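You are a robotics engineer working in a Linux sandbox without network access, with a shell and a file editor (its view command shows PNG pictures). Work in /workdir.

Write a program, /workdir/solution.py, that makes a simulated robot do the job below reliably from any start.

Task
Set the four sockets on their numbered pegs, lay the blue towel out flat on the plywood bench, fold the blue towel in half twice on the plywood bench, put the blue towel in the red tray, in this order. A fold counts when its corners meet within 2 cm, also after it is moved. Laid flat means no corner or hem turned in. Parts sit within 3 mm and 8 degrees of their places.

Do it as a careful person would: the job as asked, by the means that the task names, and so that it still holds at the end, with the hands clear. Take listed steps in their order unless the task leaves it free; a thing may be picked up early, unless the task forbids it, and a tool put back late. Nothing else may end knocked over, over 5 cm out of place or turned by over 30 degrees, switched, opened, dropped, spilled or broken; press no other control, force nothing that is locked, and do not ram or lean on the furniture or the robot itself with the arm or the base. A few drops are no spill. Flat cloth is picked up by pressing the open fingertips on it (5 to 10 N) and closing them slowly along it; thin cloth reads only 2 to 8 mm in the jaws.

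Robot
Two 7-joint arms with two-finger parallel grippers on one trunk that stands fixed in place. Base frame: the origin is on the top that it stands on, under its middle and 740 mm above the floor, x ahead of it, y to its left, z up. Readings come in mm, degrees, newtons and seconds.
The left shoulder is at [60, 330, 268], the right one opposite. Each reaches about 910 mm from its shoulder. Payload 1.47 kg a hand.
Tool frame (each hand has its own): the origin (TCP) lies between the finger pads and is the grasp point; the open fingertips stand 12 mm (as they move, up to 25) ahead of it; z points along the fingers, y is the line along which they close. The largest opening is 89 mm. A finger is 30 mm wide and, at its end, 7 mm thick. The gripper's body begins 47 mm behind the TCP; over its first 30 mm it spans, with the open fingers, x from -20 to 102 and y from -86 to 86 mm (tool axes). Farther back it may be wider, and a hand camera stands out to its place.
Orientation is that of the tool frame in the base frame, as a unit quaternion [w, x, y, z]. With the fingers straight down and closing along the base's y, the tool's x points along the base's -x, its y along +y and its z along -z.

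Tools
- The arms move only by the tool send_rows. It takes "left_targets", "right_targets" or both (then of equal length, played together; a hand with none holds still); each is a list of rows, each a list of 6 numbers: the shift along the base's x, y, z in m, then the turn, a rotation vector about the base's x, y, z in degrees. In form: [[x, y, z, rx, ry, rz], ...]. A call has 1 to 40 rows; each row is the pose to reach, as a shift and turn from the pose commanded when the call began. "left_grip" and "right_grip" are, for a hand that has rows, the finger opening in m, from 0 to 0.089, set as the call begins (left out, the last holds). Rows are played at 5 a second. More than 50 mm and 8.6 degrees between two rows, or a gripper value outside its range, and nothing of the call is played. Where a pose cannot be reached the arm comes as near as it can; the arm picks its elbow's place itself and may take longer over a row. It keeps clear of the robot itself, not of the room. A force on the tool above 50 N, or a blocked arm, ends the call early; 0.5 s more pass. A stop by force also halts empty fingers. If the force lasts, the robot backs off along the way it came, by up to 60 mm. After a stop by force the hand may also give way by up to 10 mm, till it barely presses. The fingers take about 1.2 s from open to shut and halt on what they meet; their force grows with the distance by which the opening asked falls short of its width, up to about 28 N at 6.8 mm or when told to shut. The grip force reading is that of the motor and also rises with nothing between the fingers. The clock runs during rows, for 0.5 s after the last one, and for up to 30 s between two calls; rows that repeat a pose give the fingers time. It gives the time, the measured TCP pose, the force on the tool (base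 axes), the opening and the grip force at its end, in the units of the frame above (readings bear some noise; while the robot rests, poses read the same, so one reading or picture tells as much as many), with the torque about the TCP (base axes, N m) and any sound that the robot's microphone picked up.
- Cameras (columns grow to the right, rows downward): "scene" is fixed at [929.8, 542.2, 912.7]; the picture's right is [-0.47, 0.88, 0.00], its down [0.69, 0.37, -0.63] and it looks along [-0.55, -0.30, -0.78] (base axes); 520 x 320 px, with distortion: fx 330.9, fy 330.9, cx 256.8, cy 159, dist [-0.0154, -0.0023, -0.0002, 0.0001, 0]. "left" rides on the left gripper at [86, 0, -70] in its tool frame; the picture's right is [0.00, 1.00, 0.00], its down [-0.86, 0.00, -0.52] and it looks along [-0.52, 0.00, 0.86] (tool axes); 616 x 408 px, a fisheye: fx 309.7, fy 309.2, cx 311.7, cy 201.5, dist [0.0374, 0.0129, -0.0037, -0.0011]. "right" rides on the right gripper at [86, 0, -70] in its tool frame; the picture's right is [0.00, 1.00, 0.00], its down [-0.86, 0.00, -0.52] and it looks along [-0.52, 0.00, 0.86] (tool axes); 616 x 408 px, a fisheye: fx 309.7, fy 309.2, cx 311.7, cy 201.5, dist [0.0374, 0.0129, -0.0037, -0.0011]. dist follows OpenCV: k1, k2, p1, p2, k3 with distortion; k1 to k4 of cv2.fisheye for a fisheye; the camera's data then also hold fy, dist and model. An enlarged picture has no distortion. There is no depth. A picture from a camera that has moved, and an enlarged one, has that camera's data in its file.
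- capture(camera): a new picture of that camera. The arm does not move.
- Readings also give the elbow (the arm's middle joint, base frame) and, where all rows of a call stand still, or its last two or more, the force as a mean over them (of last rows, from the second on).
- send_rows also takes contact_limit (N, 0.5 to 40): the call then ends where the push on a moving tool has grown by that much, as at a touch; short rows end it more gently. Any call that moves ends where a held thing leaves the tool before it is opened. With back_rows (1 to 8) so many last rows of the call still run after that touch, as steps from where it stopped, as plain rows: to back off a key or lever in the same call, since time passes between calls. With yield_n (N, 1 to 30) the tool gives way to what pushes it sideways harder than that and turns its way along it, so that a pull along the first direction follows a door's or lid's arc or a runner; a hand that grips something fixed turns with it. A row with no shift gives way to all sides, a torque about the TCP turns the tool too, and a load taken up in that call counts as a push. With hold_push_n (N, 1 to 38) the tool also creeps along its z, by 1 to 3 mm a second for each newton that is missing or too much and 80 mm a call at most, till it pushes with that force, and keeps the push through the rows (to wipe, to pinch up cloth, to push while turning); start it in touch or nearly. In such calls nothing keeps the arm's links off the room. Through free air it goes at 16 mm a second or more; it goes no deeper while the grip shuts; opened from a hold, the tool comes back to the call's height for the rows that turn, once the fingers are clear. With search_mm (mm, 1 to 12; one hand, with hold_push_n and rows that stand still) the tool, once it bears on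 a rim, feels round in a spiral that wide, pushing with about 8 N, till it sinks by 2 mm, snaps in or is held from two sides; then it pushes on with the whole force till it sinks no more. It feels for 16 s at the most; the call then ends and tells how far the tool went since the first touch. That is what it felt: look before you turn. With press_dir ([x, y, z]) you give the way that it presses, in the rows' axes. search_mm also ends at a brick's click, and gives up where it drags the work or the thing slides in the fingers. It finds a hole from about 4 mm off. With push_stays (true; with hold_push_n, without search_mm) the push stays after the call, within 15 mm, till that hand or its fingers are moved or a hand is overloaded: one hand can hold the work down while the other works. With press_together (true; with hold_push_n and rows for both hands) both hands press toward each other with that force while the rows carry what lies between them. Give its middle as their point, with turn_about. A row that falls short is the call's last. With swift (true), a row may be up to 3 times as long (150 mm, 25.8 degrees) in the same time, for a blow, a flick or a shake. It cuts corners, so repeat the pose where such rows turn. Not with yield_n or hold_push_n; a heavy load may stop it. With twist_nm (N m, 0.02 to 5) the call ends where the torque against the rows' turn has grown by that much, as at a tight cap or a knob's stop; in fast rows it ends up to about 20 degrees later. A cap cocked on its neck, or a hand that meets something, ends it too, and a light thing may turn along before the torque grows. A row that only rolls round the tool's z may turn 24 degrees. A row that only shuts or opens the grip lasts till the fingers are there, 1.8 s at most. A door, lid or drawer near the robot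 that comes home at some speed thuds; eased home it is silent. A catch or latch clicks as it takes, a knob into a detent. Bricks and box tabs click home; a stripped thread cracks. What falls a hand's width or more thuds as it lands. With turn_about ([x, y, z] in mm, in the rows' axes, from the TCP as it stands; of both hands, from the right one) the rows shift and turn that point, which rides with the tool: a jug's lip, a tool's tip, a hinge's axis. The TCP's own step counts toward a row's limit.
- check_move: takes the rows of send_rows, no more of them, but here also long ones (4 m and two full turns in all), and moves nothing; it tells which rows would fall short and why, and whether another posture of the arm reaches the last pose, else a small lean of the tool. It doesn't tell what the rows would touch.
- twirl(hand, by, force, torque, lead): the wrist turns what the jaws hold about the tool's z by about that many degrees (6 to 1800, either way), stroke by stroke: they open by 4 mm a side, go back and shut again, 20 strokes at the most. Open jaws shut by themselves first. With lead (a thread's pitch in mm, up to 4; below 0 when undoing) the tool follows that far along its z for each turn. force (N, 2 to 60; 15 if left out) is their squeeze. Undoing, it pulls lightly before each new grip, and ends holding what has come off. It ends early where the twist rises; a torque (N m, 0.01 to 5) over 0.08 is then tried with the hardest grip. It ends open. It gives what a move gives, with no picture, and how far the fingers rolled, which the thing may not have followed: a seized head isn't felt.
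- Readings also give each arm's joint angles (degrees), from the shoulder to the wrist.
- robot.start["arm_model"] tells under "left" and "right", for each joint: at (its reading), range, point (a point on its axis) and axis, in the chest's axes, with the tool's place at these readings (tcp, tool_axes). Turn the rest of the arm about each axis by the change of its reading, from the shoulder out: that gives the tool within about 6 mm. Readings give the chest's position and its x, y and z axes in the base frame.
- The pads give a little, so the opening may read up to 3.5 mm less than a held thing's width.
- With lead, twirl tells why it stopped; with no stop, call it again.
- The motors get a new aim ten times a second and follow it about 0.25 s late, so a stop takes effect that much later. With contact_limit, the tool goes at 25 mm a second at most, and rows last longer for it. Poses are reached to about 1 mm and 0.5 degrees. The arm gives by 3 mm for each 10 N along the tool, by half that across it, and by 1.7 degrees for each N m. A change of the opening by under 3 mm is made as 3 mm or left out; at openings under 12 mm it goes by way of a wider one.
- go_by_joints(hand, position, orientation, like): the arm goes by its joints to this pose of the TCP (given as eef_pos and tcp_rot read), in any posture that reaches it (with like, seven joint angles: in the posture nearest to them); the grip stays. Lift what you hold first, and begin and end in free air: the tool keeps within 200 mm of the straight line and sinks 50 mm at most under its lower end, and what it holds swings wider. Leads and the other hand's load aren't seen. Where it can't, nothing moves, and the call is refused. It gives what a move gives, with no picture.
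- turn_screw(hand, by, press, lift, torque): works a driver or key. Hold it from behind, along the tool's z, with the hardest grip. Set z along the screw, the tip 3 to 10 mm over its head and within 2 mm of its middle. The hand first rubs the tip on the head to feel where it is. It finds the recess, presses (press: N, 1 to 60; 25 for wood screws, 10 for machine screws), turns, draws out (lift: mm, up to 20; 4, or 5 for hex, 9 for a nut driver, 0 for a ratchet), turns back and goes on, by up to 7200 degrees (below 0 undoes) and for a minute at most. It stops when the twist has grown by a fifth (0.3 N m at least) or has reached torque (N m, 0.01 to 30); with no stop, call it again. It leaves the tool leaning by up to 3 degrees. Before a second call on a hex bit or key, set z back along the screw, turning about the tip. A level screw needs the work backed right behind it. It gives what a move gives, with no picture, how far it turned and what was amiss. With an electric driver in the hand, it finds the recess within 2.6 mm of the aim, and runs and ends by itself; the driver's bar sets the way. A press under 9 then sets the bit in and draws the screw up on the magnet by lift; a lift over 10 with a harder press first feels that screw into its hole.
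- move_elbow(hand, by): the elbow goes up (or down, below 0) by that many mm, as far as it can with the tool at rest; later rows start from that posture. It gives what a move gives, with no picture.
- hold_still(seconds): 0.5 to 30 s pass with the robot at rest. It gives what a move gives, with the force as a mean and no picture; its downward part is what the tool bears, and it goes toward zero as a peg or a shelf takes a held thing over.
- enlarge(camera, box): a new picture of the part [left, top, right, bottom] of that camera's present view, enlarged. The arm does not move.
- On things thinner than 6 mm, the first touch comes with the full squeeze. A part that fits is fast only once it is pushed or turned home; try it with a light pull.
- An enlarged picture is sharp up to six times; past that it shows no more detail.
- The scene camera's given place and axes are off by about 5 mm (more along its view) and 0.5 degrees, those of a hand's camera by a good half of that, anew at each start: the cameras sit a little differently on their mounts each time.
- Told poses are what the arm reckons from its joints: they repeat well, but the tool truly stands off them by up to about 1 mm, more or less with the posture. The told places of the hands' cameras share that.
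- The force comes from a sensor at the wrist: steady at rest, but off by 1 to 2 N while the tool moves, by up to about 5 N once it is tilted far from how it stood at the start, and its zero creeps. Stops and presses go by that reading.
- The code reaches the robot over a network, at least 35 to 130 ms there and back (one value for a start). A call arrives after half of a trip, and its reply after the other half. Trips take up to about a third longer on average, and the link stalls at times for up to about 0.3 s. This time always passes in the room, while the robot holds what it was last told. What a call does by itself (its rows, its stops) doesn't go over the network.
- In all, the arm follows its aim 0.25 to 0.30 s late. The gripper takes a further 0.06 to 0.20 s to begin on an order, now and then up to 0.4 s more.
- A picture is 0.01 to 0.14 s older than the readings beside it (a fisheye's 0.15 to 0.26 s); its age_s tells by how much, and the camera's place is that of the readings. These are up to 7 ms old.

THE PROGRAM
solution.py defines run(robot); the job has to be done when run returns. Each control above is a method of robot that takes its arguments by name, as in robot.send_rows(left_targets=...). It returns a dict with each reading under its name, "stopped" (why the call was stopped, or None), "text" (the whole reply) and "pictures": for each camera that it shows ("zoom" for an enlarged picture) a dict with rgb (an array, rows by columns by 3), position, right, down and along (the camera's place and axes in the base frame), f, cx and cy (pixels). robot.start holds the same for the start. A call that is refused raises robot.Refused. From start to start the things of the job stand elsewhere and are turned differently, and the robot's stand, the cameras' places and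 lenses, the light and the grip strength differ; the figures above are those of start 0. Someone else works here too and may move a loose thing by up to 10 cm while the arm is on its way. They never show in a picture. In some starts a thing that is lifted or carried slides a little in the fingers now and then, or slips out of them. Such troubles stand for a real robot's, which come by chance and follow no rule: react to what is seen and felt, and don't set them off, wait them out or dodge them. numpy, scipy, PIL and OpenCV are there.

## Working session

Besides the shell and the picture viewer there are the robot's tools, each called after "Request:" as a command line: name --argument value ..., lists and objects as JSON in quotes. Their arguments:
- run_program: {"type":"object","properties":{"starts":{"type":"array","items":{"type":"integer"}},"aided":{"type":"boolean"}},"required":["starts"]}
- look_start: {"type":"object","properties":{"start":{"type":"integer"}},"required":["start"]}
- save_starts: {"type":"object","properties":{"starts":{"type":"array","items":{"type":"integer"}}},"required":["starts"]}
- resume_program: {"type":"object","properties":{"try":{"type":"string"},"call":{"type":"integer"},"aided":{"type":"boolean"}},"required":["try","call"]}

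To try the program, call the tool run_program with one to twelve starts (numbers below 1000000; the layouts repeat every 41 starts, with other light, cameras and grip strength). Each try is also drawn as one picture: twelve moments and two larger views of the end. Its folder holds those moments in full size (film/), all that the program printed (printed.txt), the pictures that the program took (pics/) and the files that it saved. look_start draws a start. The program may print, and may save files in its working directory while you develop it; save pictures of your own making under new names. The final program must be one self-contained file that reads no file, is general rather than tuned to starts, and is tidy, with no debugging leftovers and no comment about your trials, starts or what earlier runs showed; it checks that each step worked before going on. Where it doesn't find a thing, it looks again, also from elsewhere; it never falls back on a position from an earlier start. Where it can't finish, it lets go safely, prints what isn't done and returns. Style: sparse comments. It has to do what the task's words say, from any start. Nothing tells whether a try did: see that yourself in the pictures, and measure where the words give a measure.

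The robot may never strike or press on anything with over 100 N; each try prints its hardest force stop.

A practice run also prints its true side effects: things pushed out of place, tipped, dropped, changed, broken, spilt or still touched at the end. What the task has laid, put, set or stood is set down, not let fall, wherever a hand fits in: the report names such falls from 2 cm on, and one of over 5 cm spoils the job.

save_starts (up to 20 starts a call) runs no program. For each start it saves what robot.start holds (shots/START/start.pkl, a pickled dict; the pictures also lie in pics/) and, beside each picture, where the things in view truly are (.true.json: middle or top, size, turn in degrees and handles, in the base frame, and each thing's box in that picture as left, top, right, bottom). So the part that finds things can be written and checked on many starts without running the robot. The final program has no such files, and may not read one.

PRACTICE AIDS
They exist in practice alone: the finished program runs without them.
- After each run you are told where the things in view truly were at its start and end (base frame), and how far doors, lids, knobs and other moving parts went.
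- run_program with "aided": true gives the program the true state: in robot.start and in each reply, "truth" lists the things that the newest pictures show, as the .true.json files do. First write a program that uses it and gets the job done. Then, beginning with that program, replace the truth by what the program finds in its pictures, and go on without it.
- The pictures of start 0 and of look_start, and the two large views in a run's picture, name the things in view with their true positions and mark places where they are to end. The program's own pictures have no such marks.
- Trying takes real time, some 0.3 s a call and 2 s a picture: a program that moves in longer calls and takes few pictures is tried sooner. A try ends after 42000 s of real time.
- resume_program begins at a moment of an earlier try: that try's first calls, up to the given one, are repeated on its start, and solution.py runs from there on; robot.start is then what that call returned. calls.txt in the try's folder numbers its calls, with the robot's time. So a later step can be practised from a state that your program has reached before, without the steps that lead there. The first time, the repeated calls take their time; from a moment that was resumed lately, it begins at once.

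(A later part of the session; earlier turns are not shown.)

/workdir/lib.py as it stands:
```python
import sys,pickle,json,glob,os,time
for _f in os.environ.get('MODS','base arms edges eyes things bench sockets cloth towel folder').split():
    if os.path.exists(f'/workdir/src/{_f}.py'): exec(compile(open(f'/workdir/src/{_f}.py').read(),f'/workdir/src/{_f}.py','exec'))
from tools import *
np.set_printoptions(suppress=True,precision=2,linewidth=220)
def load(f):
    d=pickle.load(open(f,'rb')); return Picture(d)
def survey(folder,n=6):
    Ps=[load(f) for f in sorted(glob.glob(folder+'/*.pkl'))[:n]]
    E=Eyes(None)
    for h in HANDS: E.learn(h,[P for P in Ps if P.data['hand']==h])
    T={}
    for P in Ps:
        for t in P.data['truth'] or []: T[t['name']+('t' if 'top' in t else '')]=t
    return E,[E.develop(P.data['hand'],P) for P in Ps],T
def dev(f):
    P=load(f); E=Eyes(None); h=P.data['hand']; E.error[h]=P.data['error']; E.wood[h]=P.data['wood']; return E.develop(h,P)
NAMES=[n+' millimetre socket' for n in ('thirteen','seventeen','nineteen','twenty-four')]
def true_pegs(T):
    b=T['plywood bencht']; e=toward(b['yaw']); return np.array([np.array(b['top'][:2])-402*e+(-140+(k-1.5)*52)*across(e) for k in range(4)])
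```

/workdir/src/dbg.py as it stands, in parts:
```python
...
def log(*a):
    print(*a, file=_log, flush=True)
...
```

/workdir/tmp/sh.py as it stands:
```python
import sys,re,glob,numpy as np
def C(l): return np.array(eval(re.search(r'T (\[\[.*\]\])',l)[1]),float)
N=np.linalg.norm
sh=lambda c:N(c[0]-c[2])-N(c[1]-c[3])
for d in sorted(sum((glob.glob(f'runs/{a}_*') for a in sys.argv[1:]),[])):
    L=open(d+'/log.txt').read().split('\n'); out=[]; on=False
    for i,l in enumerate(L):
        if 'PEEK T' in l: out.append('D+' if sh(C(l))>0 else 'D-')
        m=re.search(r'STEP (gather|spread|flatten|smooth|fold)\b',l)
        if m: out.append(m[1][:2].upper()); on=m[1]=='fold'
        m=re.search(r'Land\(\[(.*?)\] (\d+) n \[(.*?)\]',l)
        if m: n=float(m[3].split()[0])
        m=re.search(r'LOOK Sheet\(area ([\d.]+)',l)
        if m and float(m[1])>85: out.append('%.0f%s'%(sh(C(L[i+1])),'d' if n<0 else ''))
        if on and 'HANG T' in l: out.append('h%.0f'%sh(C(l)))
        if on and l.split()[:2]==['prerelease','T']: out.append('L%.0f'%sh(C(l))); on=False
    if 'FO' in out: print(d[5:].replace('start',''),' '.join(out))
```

View /workdir/tmp/m.png

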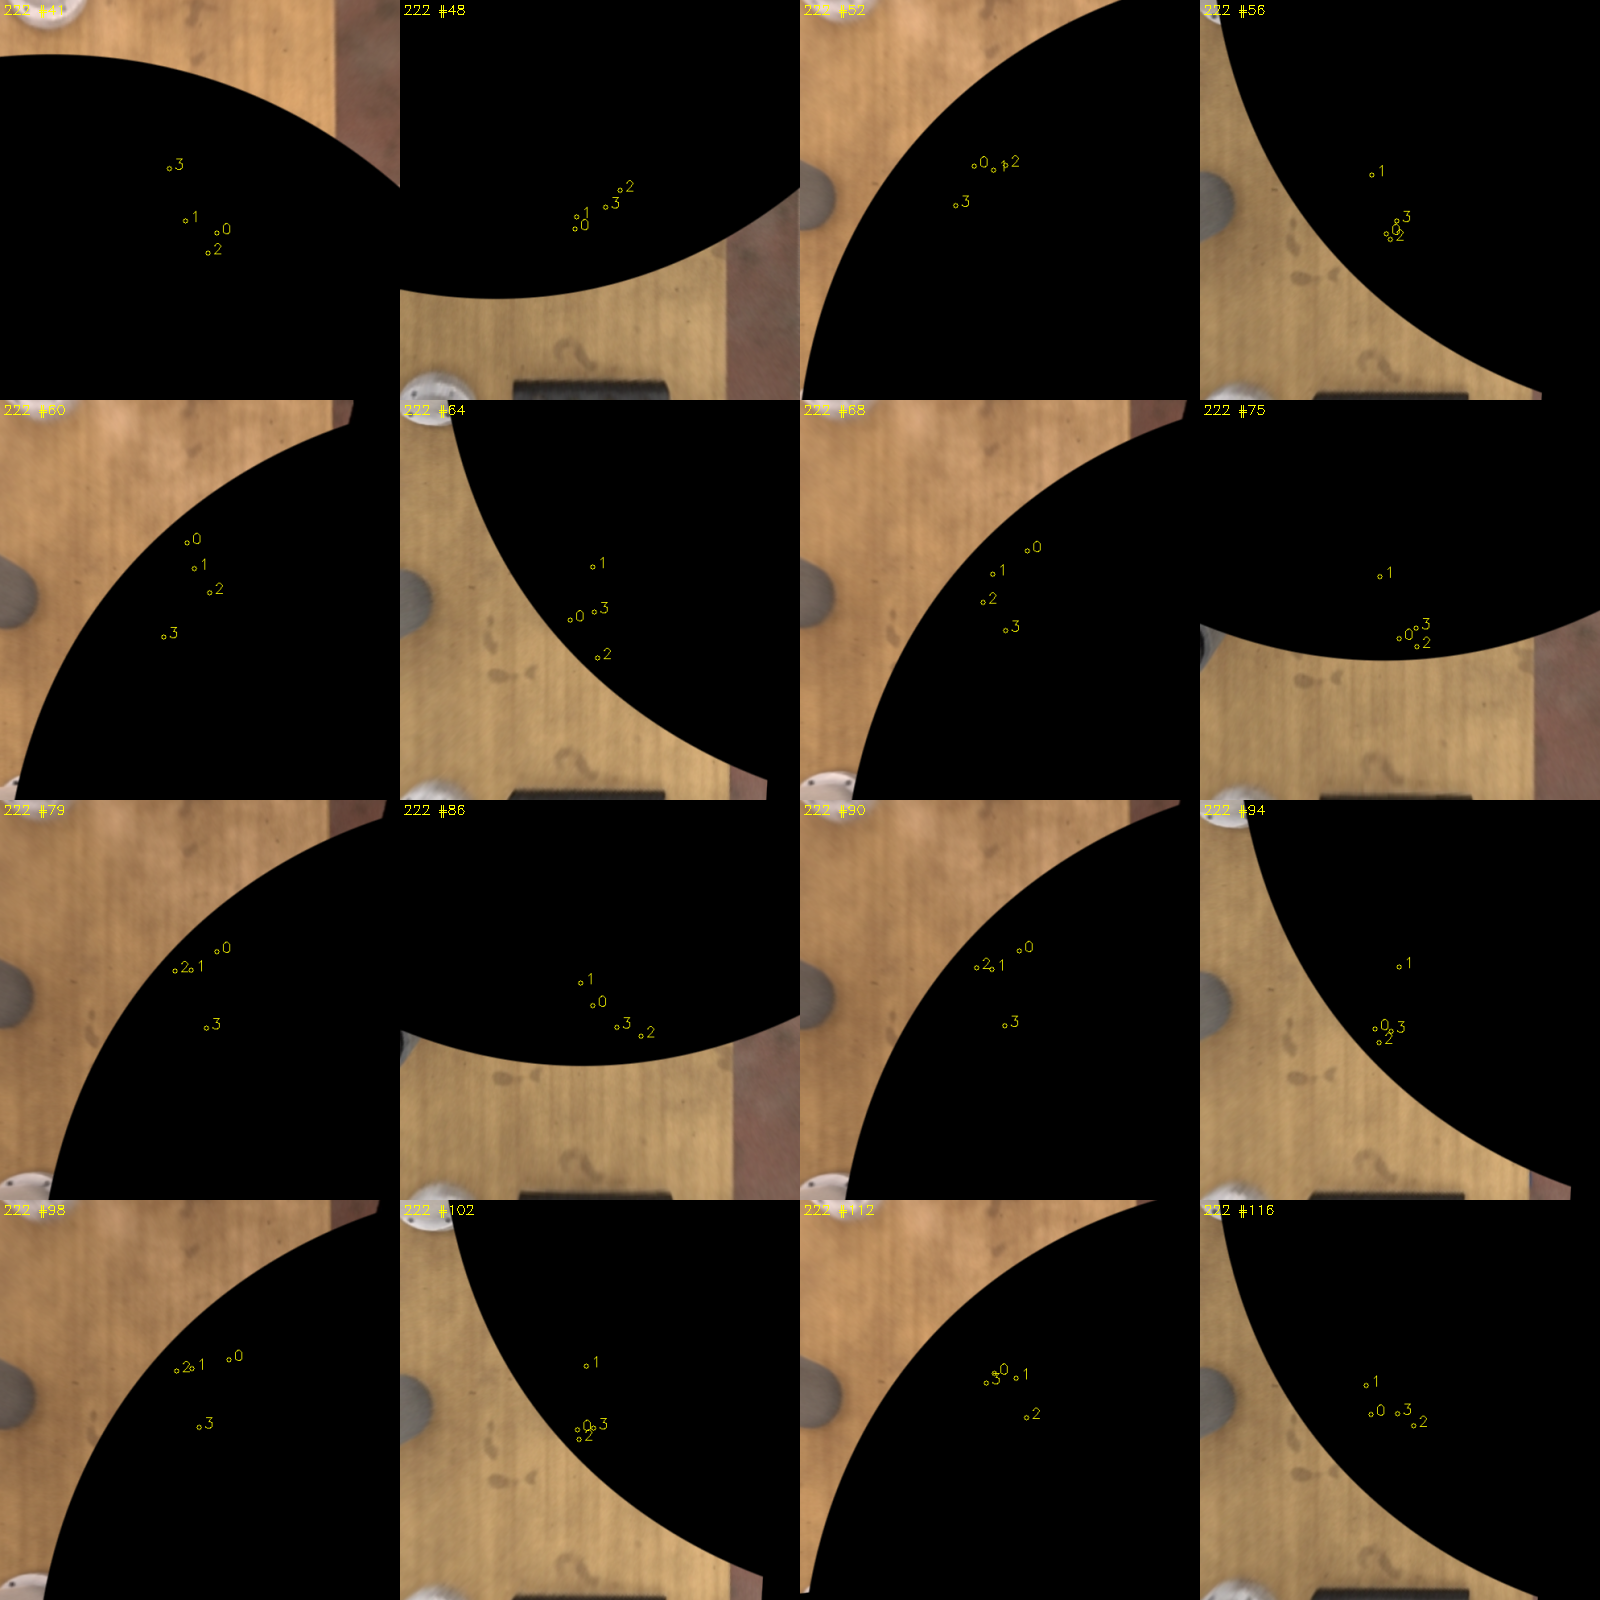

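```bash
cd /workdir && H=300 python3 looks.py 4 134_222:42,49,53,57,61,65,69,76,80,87,91,95,99,103,113,117; python3 tmp/cy.py 134 | sort -k2,2 | cut -c1-150
```

```text
A 134_205  L yaw  35 pl  -5 short@ -115 rel -150 r 77 long 176 short 159 TWIST -222
A 134_206  L yaw  25 pl  -5 short@  -40 rel  -65 r160 long 202 short 209 GOOD -281
A 134_208  L yaw  20 pl -30 short@ -173 rel  167 r 40 long 201 short 192 miss
A 134_208  R yaw  95 pl  10 short@ -119 rel  146 r 78 long 174 short 147 TWIST -240
A 134_209  L yaw  90 pl  25 short@  170 rel   80 r 29 long 221 short 168 TWIST -214
A 134_209  R yaw  20 pl  -5 short@   61 rel   41 r 77 long -77 short 179 miss
A 134_210  L yaw  30 pl  -5 short@ -135 rel -165 r 33 long 104 short 163 miss
A 134_210  L yaw  40 pl  -5 short@ -122 rel -162 r 39 long 117 short 154 miss
A 134_210  L yaw  80 pl  15 short@  -46 rel -126 r 59 long 189 short 174 miss
A 134_210  R yaw  25 pl  -5 short@   32 rel    7 r 89 long 147 short 141 miss
A 134_210  R yaw  50 pl   0 short@   30 rel  -20 r 79 long 151 short 126 miss
A 134_210  R yaw  90 pl   5 short@ -173 rel   97 r108 long 179 short 135 TWIST -217
B 134_211  L yaw  20 pl -30 short@  -92 rel -112 r100 long 203 short 210 miss
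B 134_211  R yaw  20 pl -10 short@ -104 rel -124 r 94 long 186 short 139 TWIST -208
A 134_212  L yaw  20 pl  -5 short@  162 rel  142 r 16 long 185 short 184 GOOD -288
A 134_212  L yaw  35 pl  -5 short@  -78 rel -113 r 90 long 185 short 181 miss
A 134_212  L yaw  40 pl   0 short@ -104 rel -144 r 71 long 193 short 191 miss
A 134_212  L yaw  65 pl   5 short@ -125 rel  170 r121 long 229 short 172 TWIST -231
A 134_212  R yaw  40 pl  -5 short@  -88 rel -128 r 37 long 159 short 184 miss
A 134_212  R yaw  65 pl   0 short@  163 rel   98 r 34 long 162 short 216 miss
A 134_213  L yaw  90 pl   5 short@ -180 rel   90 r  4 long  41 short 160 miss
A 134_213  R yaw  20 pl -30 short@  -65 rel  -85 r 33 long 154 short 140 TWIST -195
A 134_213  R yaw  90 pl  15 short@  159 rel   69 r 91 long 168 short  91 TWIST -194
A 134_214  L yaw  30 pl  -5 short@  -67 rel  -97 r 26 long 105 short  97 miss
A 134_214  L yaw  40 pl   0 short@    4 rel  -36 r 44 long 193 short 130 TWIST -206
A 134_214  L yaw  85 pl  30 short@  118 rel   33 r 84 long 169 short 223 miss
A 134_214  R yaw  30 pl  -5 short@   15 rel  -15 r 52 long 136 short 120 miss
A 134_214  R yaw  90 pl  30 short@  -58 rel -148 r 40 long 218 short 166 TWIST -228
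B 134_218  L yaw  35 pl  -5 short@ -119 rel -154 r 56 long 188 short 148 TWIST -227
B 134_222  L yaw  20 pl  -5 short@  -87 rel -107 r136 long 200 short 198 miss
B 134_222  L yaw  20 pl -10 short@ -105 rel -125 r117 long 173 short 190 miss
B 134_222  L yaw  20 pl -20 short@   32 rel   12 r 76 long 146 short 198 miss
B 134_222  L yaw  40 pl   0 short@  -95 rel -135 r110 long 185 short 197 miss
B 134_222  L yaw  65 pl   0 short@  -42 rel -107 r122 long 181 short 192 miss
B 134_222  L yaw  65 pl   5 short@  -41 rel -106 r 94 long 152 short 161 TWIST -216
B 134_222  L yaw  65 pl   5 short@  -62 rel -127 r119 long 182 short 197 miss
B 134_222  L yaw  80 pl  30 short@  -74 rel -154 r101 long 182 short 203 miss
B 134_222  R yaw  20 pl -10 short@  -66 rel  -86 r110 long 179 short 196 miss
B 134_222  R yaw  20 pl -20 short@  -76 rel  -96 r146 long 176 short 212 miss
B 134_222  R yaw  20 pl -20 short@  -79 rel  -99 r115 long 170 short 192 miss
B 134_222  R yaw  20 pl -25 short@  -75 rel  -95 r124 long 182 short 190 miss
B 134_222  R yaw  20 pl -25 short@  -82 rel -102 r115 long 177 short 194 miss
B 134_222  R yaw  40 pl   0 short@  -49 rel  -89 r 18 long   8 short 140 miss
B 134_222  R yaw  75 pl  30 short@   53 rel  -22 r120 long  82 short 165 miss
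B 134_222  R yaw  80 pl  30 short@  -65 rel -145 r 65 long 185 short 208 miss
B 134_235  L yaw  55 pl   0 short@ -114 rel -169 r 69 long  16 short 157 miss
B 134_235  R yaw  75 pl   5 short@  -42 rel -117 r121 long 162 short 161 TWIST -231
```

View /workdir/tmp/m.png

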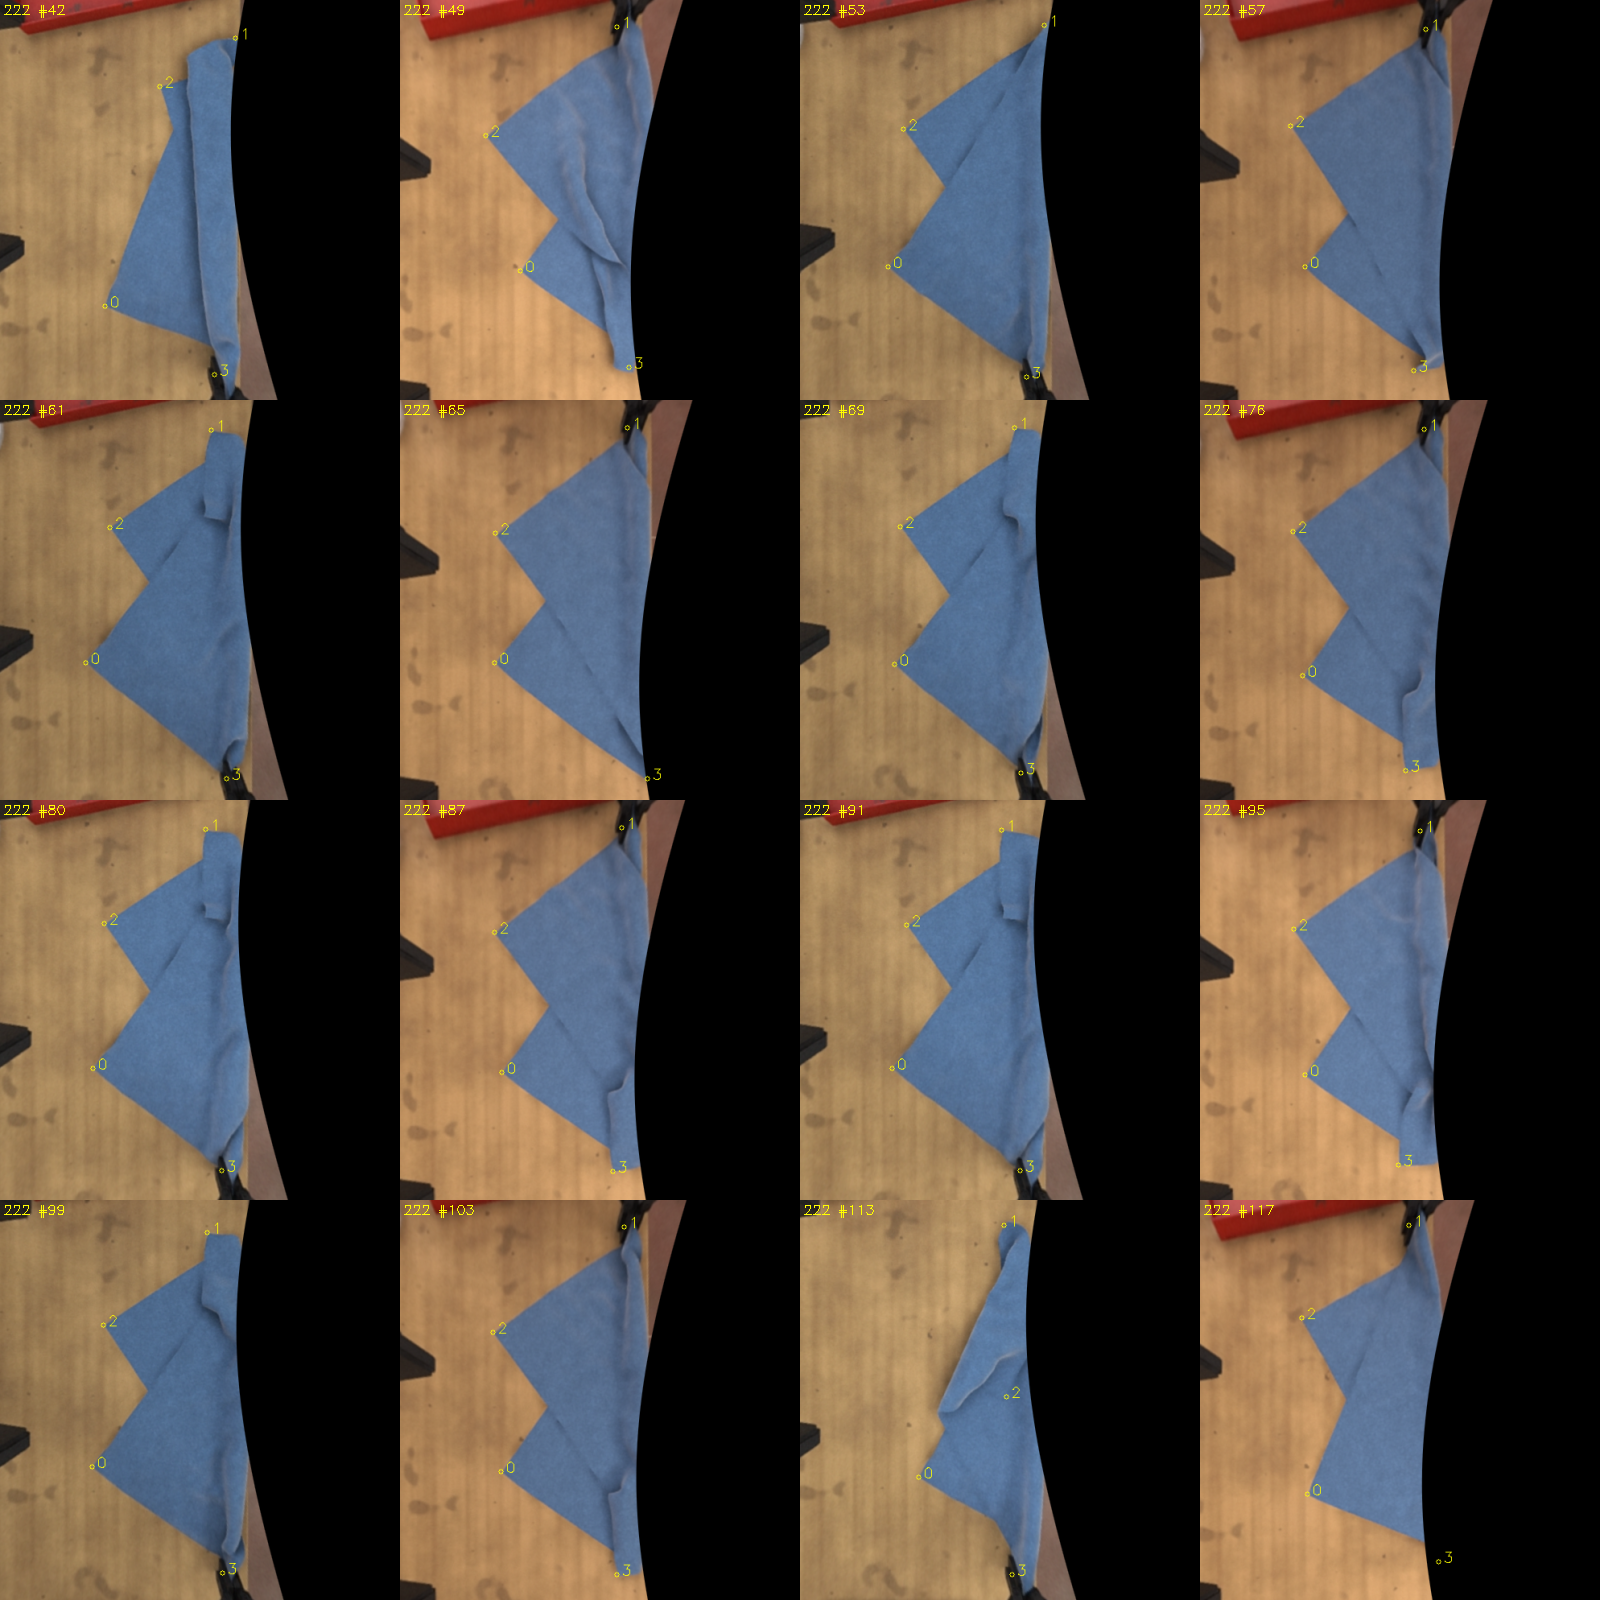

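```bash
cd /workdir && cat tmp/land2.py; grep -n -B3 -A3 "STEP take_peak" runs/134_start218/log.txt | cut -c1-260 | head -20; grep -n -i -E "level|length" runs/134_start218/log.txt | cut -c1-200| head; cat src/dbg2.py | head -70
```

```text
from off import *
for k in (0,4,10,6,13,17,21,30):
    F=layout(k); H=F.hands; H.line=lambda:(None,90,508); half=279
    for hand in HANDS:
        def onward(place): return H.awkward(other(hand), place(-110 * F.worker.side(hand), 110))
        out=[]
        for side in (-1,1):
            for c,p in cheapest(H.lay_places([(half, -15), (120, 220), (-120, 220), (-half, -15)], 50,[side],onward,7),2):
                out.append('%d: %4.1f %s a%d drag%d dip%d'%(side,c,p.end.round().astype(int).tolist(),p.angle,p.descent[0][0]-265,len(p.descent)==5))
        print(k,F.stand,hand[0],' | '.join(out))
112-    {'left': 0}  l t 253.8 [281.8  33.2 359.2] [ 35. -88. -62.] F [-0.3  0.1  0. ] w 1.5 28.0 q [-10  16  28 124  69 123  44] ez 535.8
113-[262.4 #40 cpu0.1] level  -> 502.39
114-[272.4 #40 cpu0.8] lay  -> Land([460. 140.] 90 n [ 1. -0.])
115:[272.4 #40] STEP take_peak
116-    {'right': 30}  r t 273.9 [ 459.4 -111.    30.6] [-90.   0.   0.] F [ 0.  -0.1  0.1] w 29.5 0.1 q [-21  27  49 130 -34  37 143] ez 512.9
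117-[279.7 #40 cpu0.0] unwind (right, [ 200. -620.  300.  -60.    0.    0.], (-64, -32, 0, 134, 0, 78, 0)) -> None
118-    {'right': 89.0}  r t 283.4 [276.8  30.4 259.7] [ 0. 16.  0.] F [ 0.3 -0.6 -0.3] w 88.8 0.1 q [-28 -71  63 126  54  84  18] ez 385.9
98:[208.9 #34 cpu0.0] level  -> 341.68
113:[262.4 #40 cpu0.1] level  -> 502.39
def gaps(A, tag=""):
    if not truth(A, "towel"): return
    C = corners(A); log(tag, "T", C.astype(int).tolist(), truth(A, "towel")[0]["lies_open"], truth(A, "towel")[0]["top_z"], "01,23,03,12,02,13:", [round(dist(C[i], C[j])) for i, j in ((0, 1), (2, 3), (0, 3), (1, 2), (0, 2), (1, 3))])
_f0 = _fmt
def _fmt(v):
    if isinstance(v, Tip): return f"Tip({v.xy.round()} a{v.angle:.0f} f{v.flaw:.0f})"
    if isinstance(v, Sheet): return f"Sheet(area {v.area / 1314:.1f} box {dist(*v.box[:2]):.0f}x{dist(*v.box[1:3]):.0f} hid {len(v.hidden)} {' '.join(_fmt(t)[3:] for t in v.tips)})"
    if isinstance(v, Hem): return f"Hem({v.tip.xy.round()} {heading(v.along):.0f} free {v.free:.0f})"
    if isinstance(v, Overhang): return f"Over({v.keeper} skew {v.skew} edge {v.edge.round()} near {v.near.round()} far {v.far.round()})"
    if isinstance(v, Landing): return f"Land({v.end.round()} {v.angle} n {v.n.round(1)})"
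    if isinstance(v, Tray): return f"Tray({v.middle.round()} {v.yaw} {v.sure})"
    return _f0(v)
_look = TowelFolder.look
def _look2(self):
    s = _look(self); log(f"[{self.arms.now['t']} #{_n[0]}] LOOK", _fmt(s), "misfit", [round(s.misfit(*d)) for d in ((450, 292), (292, 225), (225, 146))], "faults", s.faults().round(1)); gaps(self.arms); return s
TowelFolder.look = _look2
_tray = Tray.__init__
def _tray2(self, *a):
    _tray(self, *a); log("TRAY", _fmt(self), [(t["top"], t["yaw"]) for t in truth(_A[0], "tray") if "top" in t])
Tray.__init__ = _tray2
SNAP = [True]
def _snapper(cls, name, z=80):
    f = cls.__dict__[name]
    def g(self, *a, **k):
        r = f(self, *a, **k)
        if SNAP[0]: snap(self.arms, (*self.centre, z), 380)
        return r
    setattr(cls, name, g)
trace(ClothHands, "lay", "take", "hoist", args=False); trace(Arms, "unwind")
_ov = TowelFolder.overhead
def _ov2(self, xy, z):
    r = _ov(self, xy, z)
    if z == 260: log(f"[{self.arms.now['t']} #{_n[0]} cpu0] peek"); gaps(self.arms, "   PEEK")
    return r
TowelFolder.overhead = _ov2
import os
def start_towel(robot, plan=True):
    W = Worker(robot); B = W.bench; F = TowelFolder(W)
    for h in HANDS: W.arms.withdraw(h, 120)
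    W.arms.note(robot.capture(camera="scene"))
    b = [t for t in W.arms.now["truth"] if "bench" in t["name"]][0]; e = toward(b["yaw"])
    cam = robot.capture(camera="scene")["pictures"]["scene"]["position"]
    name = "/workdir/tmp/state_%d_%d_%d.pkl" % tuple(cam)
    B.rail = Rail(np.array(b["top"][:2]) - 402 * e - 140 * across(e), b["yaw"] + 90)
    B.sockets = {k: Socket(k, at(B.rail.peg(k), 12)) for k in range(4)}
    if os.path.exists(name):
        bench, eyes, lens, tray = pickle.load(open(name, "rb"))
        B.__dict__.update(bench); W.eyes.error, W.eyes.wood = eyes; W.eyes.lens = {h: Picture(d) for h, d in lens.items()}
        F.tray = Tray.__new__(Tray); F.tray.__dict__.update(tray); F.hands.map_room(F.tray)
        C = corners(W.arms)[:, :2]; F.near, F.axis = C.mean(0), toward(90)
        if plan: F.plan_folds()
        return F
    F.begin()
    pickle.dump(({k: v for k, v in B.__dict__.items() if isinstance(v, np.ndarray)}, (W.eyes.error, W.eyes.wood), {h: p.data for h, p in W.eyes.lens.items()}, F.tray.__dict__), open(name, "wb"))
    return F
def raw(A, hand, half=45, point=None):
    rot = A.rot(hand); q = rot.inv().apply((tips_of(A.aim[hand]) if point is None else point) - A.pos(hand)) - CAMERA_AT
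    c = CAMERA_AXES @ q; r = math.hypot(*c[:2]); uv = c[:2] / r * math.atan2(r, c[2]) * 312 + [310, 202]; k = min(200, max(52, half * 310 / np.linalg.norm(q)))
    uv = np.clip(uv, k, [616 - k, 408 - k])
    if A.moving: A.wait(0.5)
    A.note(A.robot.enlarge(camera=hand, box=[int(v) for v in (uv[0] - k, uv[1] - k, uv[0] + k, uv[1] + k)]))
def quick(robot):
    W = Worker(robot); H = ClothHands(W); return W.arms, H
```

```bash
cd /workdir && cat > tmp/ln.py <<'E'
import sys,re,glob,numpy as np
def C(l): return np.array(eval(re.search(r'(\[\[.*\]\])',l)[1]),float)
R={0:[],1:[]}
for d in sorted(sum((glob.glob(f'runs/{a}_*') for a in sys.argv[1:]),[])):
    try: L=open(d+'/log.txt').read().split('\n')
    except: continue
    on=False; row=[]
    for l in L:
        m=re.search(r'level  -> ([\d.]+)',l)
        if m: ln=float(m[1])
        if 'STEP take_peak' in l: on=True
        if 'PEEK T' in l and on:
            c=C(l); k=int(c[:,2].argmax()); on=False
            a,b=np.linalg.norm(c[0]-c[2]),np.linalg.norm(c[1]-c[3]); R[int(b>a)].append(round(ln)); row.append('%s%d'%('+-'[int(b>a)],ln))
    if any(r[0]=='-' for r in row): print(d,*row)
for k in R: print(k,sorted(R[k]))
E
python3 tmp/ln.py 125 126 127 128 129 130 131 132 133 134; cd tmp; timeout 100 python3 land2.py
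```

```text
runs/126_start104 +499 +494 +501 +498 +504 +500 +508 -488
runs/126_start115 +492 +510 -478 -483
runs/132_start119 +506 +505 -500 -511 -506 -505
runs/132_start123 +504 +502 +503 +507 -484
runs/132_start126 +499 +505 -487 -502 -505
runs/133_start131 -500
runs/133_start132 -486 -496 -500
runs/133_start139 +494 -483 -470
runs/134_start211 -519 -515
runs/134_start213 +501 +507 -485
runs/134_start222 -477 -505 -503 -500 -503 -504 -506 -503 -505 -505 -504 -502 -503 -510 -503 -506
0 [480, 488, 490, 491, 492, 493, 494, 495, 495, 496, 496, 498, 498, 499, 499, 499, 499, 499, 500, 500, 500, 500, 500, 501, 501, 502, 502, 502, 502, 502, 502, 502, 503, 503, 503, 503, 504, 504, 504, 504, 504, 504, 504, 505, 505, 505, 505, 505, 505, 505, 505, 505, 505, 506, 506, 506, 506, 506, 506, 507, 507, 507, 507, 507, 507, 507, 508, 508, 508, 508, 508, 508, 508, 509, 509, 509, 509, 509, 509, 509, 509, 509, 509, 509, 510, 510, 510, 510, 510, 510, 511, 511, 511, 511, 512, 512, 512, 512, 512, 513, 513, 514, 515, 515, 517, 517, 520]
1 [471, 478, 478, 483, 484, 484, 486, 487, 488, 488, 496, 500, 500, 501, 501, 502, 503, 503, 503, 504, 504, 504, 504, 505, 505, 505, 505, 506, 506, 506, 506, 507, 510, 511, 515, 519]
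0 A l -1:  1.5 [460, 20] a50 drag50 dip0 | -1:  3.1 [460, 20] a50 drag5 dip0 | 1:  0.6 [280, 140] a80 drag50 dip0 | 1:  1.1 [320, 140] a90 drag50 dip0
0 A r -1:  1.5 [460, 20] a50 drag50 dip0 | -1:  3.1 [460, 20] a50 drag5 dip0 | 1:  0.6 [280, 140] a80 drag50 dip0 | 1:  1.1 [320, 140] a90 drag50 dip0
4 A l -1:  1.5 [480, 20] a50 drag50 dip0 | -1:  2.5 [440, 20] a50 drag50 dip0 | 1:  0.1 [220, 240] a70 drag50 dip0 | 1:  0.2 [300, 160] a80 drag50 dip0
4 A r -1:  1.5 [480, 20] a50 drag50 dip0 | -1:  2.5 [440, 20] a50 drag50 dip0 | 1:  0.1 [220, 240] a70 drag50 dip0 | 1:  0.2 [300, 160] a80 drag50 dip0
10 A l -1:  1.8 [460, 0] a50 drag50 dip0 | -1:  3.4 [460, 0] a50 drag5 dip0 | 1:  1.9 [300, 120] a90 drag50 dip0 | 1:  2.5 [280, 120] a80 drag50 dip0
10 A r -1:  1.8 [460, 0] a50 drag50 dip0 | -1:  3.4 [460, 0] a50 drag5 dip0 | 1:  1.9 [300, 120] a90 drag50 dip0 | 1:  2.5 [280, 120] a80 drag50 dip0
6 B l -1:  5.0 [440, -100] a90 drag50 dip0 | -1:  5.0 [400, -100] a100 drag50 dip0 | 1:  4.8 [240, -60] a90 drag50 dip1 | 1:  5.9 [240, -20] a90 drag50 dip1
6 B r -1:  4.6 [400, -100] a100 drag50 dip0 | -1:  5.0 [440, -100] a90 drag50 dip0 | 1:  4.8 [240, -60] a90 drag50 dip1 | 1:  5.9 [240, -20] a90 drag50 dip1
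13 B l -1:  4.4 [400, 120] a80 drag50 dip0 | -1:  4.7 [440, 120] a90 drag50 dip0 | 1:  3.1 [240, 100] a90 drag50 dip1 | 1:  4.8 [240, 60] a90 drag50 dip1
13 B r -1:  4.8 [440, 120] a90 drag50 dip0 | -1:  4.8 [460, 160] a90 drag50 dip0 | 1:  3.1 [240, 100] a90 drag50 dip1 | 1:  4.8 [240, 60] a90 drag50 dip1
17 B l -1:  5.2 [400, 80] a80 drag50 dip0 | -1:  5.6 [400, 80] a80 drag5 dip0 | 1:  6.0 [260, 40] a90 drag50 dip1 | 1:  7.6 [220, 120] a50 drag50 dip0
17 B r -1:  5.4 [400, 80] a80 drag50 dip0 | -1:  5.6 [440, 80] a90 drag50 dip0 | 1:  6.0 [260, 40] a90 drag50 dip1 | 1:  7.6 [220, 120] a50 drag50 dip0
21 B l -1:  3.0 [440, 160] a90 drag50 dip0 | -1:  3.5 [400, 140] a80 drag50 dip0 | 1:  4.0 [240, 80] a90 drag50 dip1 | 1:  4.9 [220, 120] a60 drag50 dip0
21 B r -1:  3.3 [440, 160] a90 drag50 dip0 | -1:  4.0 [460, 200] a90 drag50 dip0 | 1:  4.0 [240, 80] a90 drag50 dip1 | 1:  4.9 [220, 120] a60 drag50 dip0
30 B l -1:  7.3 [460, -20] a90 drag50 dip0 | -1:  7.8 [460, -20] a90 drag5 dip0 | 1: 13.3 [240, -80] a140 drag50 dip0 | 1: 13.3 [240, 80] a40 drag50 dip0
30 B r -1:  7.3 [460, -20] a90 drag50 dip0 | -1:  7.8 [460, -20] a90 drag5 dip0 | 1: 13.3 [240, -80] a140 drag50 dip0 | 1: 13.3 [240, 80] a40 drag50 dip0
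```

```bash
cd /workdir && python3 tmp/sh.py 126 127 128 129 130 131 132 133 | grep FO | cut -c1-160
```

```text
126_101 GA D+ 28 SM 9 FO h15 L11 D+
126_106 GA D+ 20 SM 3 FO h6 L17 D+
126_107 GA D+ D+ 11 SP -3d FL 13d SM -2d FO h-3 L11 D+
126_110 GA D+ 14 SM -8 FO h-0 L3 D+
126_114 GA D+ D+ 16 SP 8 FO h22 GA GA
126_115 GA D+ D+ 19 SP -1d FL 18d SM 1d FO h6 L15 D+ GA D- D-
126_97 GA D+ 18 SM 6 FO h10 L23 D+
126_98 GA D+ 29 SP 9d FO h12 L26 D+ GA D+ SP GA D+ 44 SM 22 FO h15 L31 D+
131_46 24 -31 FO h-20 L-2 D-
132_116 GA D+ 25 SM -33 FO h-22 L-13 D-
132_117 GA D+ 15 SM -28 FO h-7 L-5 D-
132_118 GA D+ D+ D+ D+ D+ D+ 18 FL 26 SM -26 FO h-2 L-5 D-
132_119 GA D+ D+ 37 SP 4 FL 24 SM -21 FO h25 L29 D+ GA D- D- GA D- D-
132_121 GA D+ D+ 51 SP 8 SP 0d FO h6 L17 D+
132_122 GA D+ 14 SM -30 FO h-13 L-10 D-
132_124 GA D+ 22 FL 30 SM -18 FL -13 SP -5 FL 14 FL 15 SP 1d FO h4 L19 D+
132_126 GA D+ D+ 33 FL 29 SP 16 FL 27 SM -25 FO h27 L24 D+ GA D- GA D- GA D-
132_128 GA D+ 23 FL 19 SP 1d FO h7 L21 D+
133_130 GA D+ D+ D+ 66 SP 34 SP 2 FL 7 SP 5d FO h6 L20 D+
133_131 GA D- -2 SP 21 FL 10 SP -12d SM 21d FO h22 L27 D+
133_132 GA D- D- -18 SM 9 FO h4 L4 D+ GA D- -12 FO h-20 L-8 D-
133_133 GA D+ D+ 23 SP 7d FO h7 L22 D+ GA
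133_135 GA D+ D+ 12 SM -13 FO h-9 L-4 D-
133_137 GA D+ 14 SM -19 FO h-11 L-7 D-
133_138 GA D+ D+ 2 FL 12 SM -11 FO h3 L-3 D-
133_139 GA D+ 25 SP 13 FL 34 SP GA D- D- -3 FO h-4 L-7 D-
133_141 GA D+ 18 SM -20 FO h-13 L-11 D-
```

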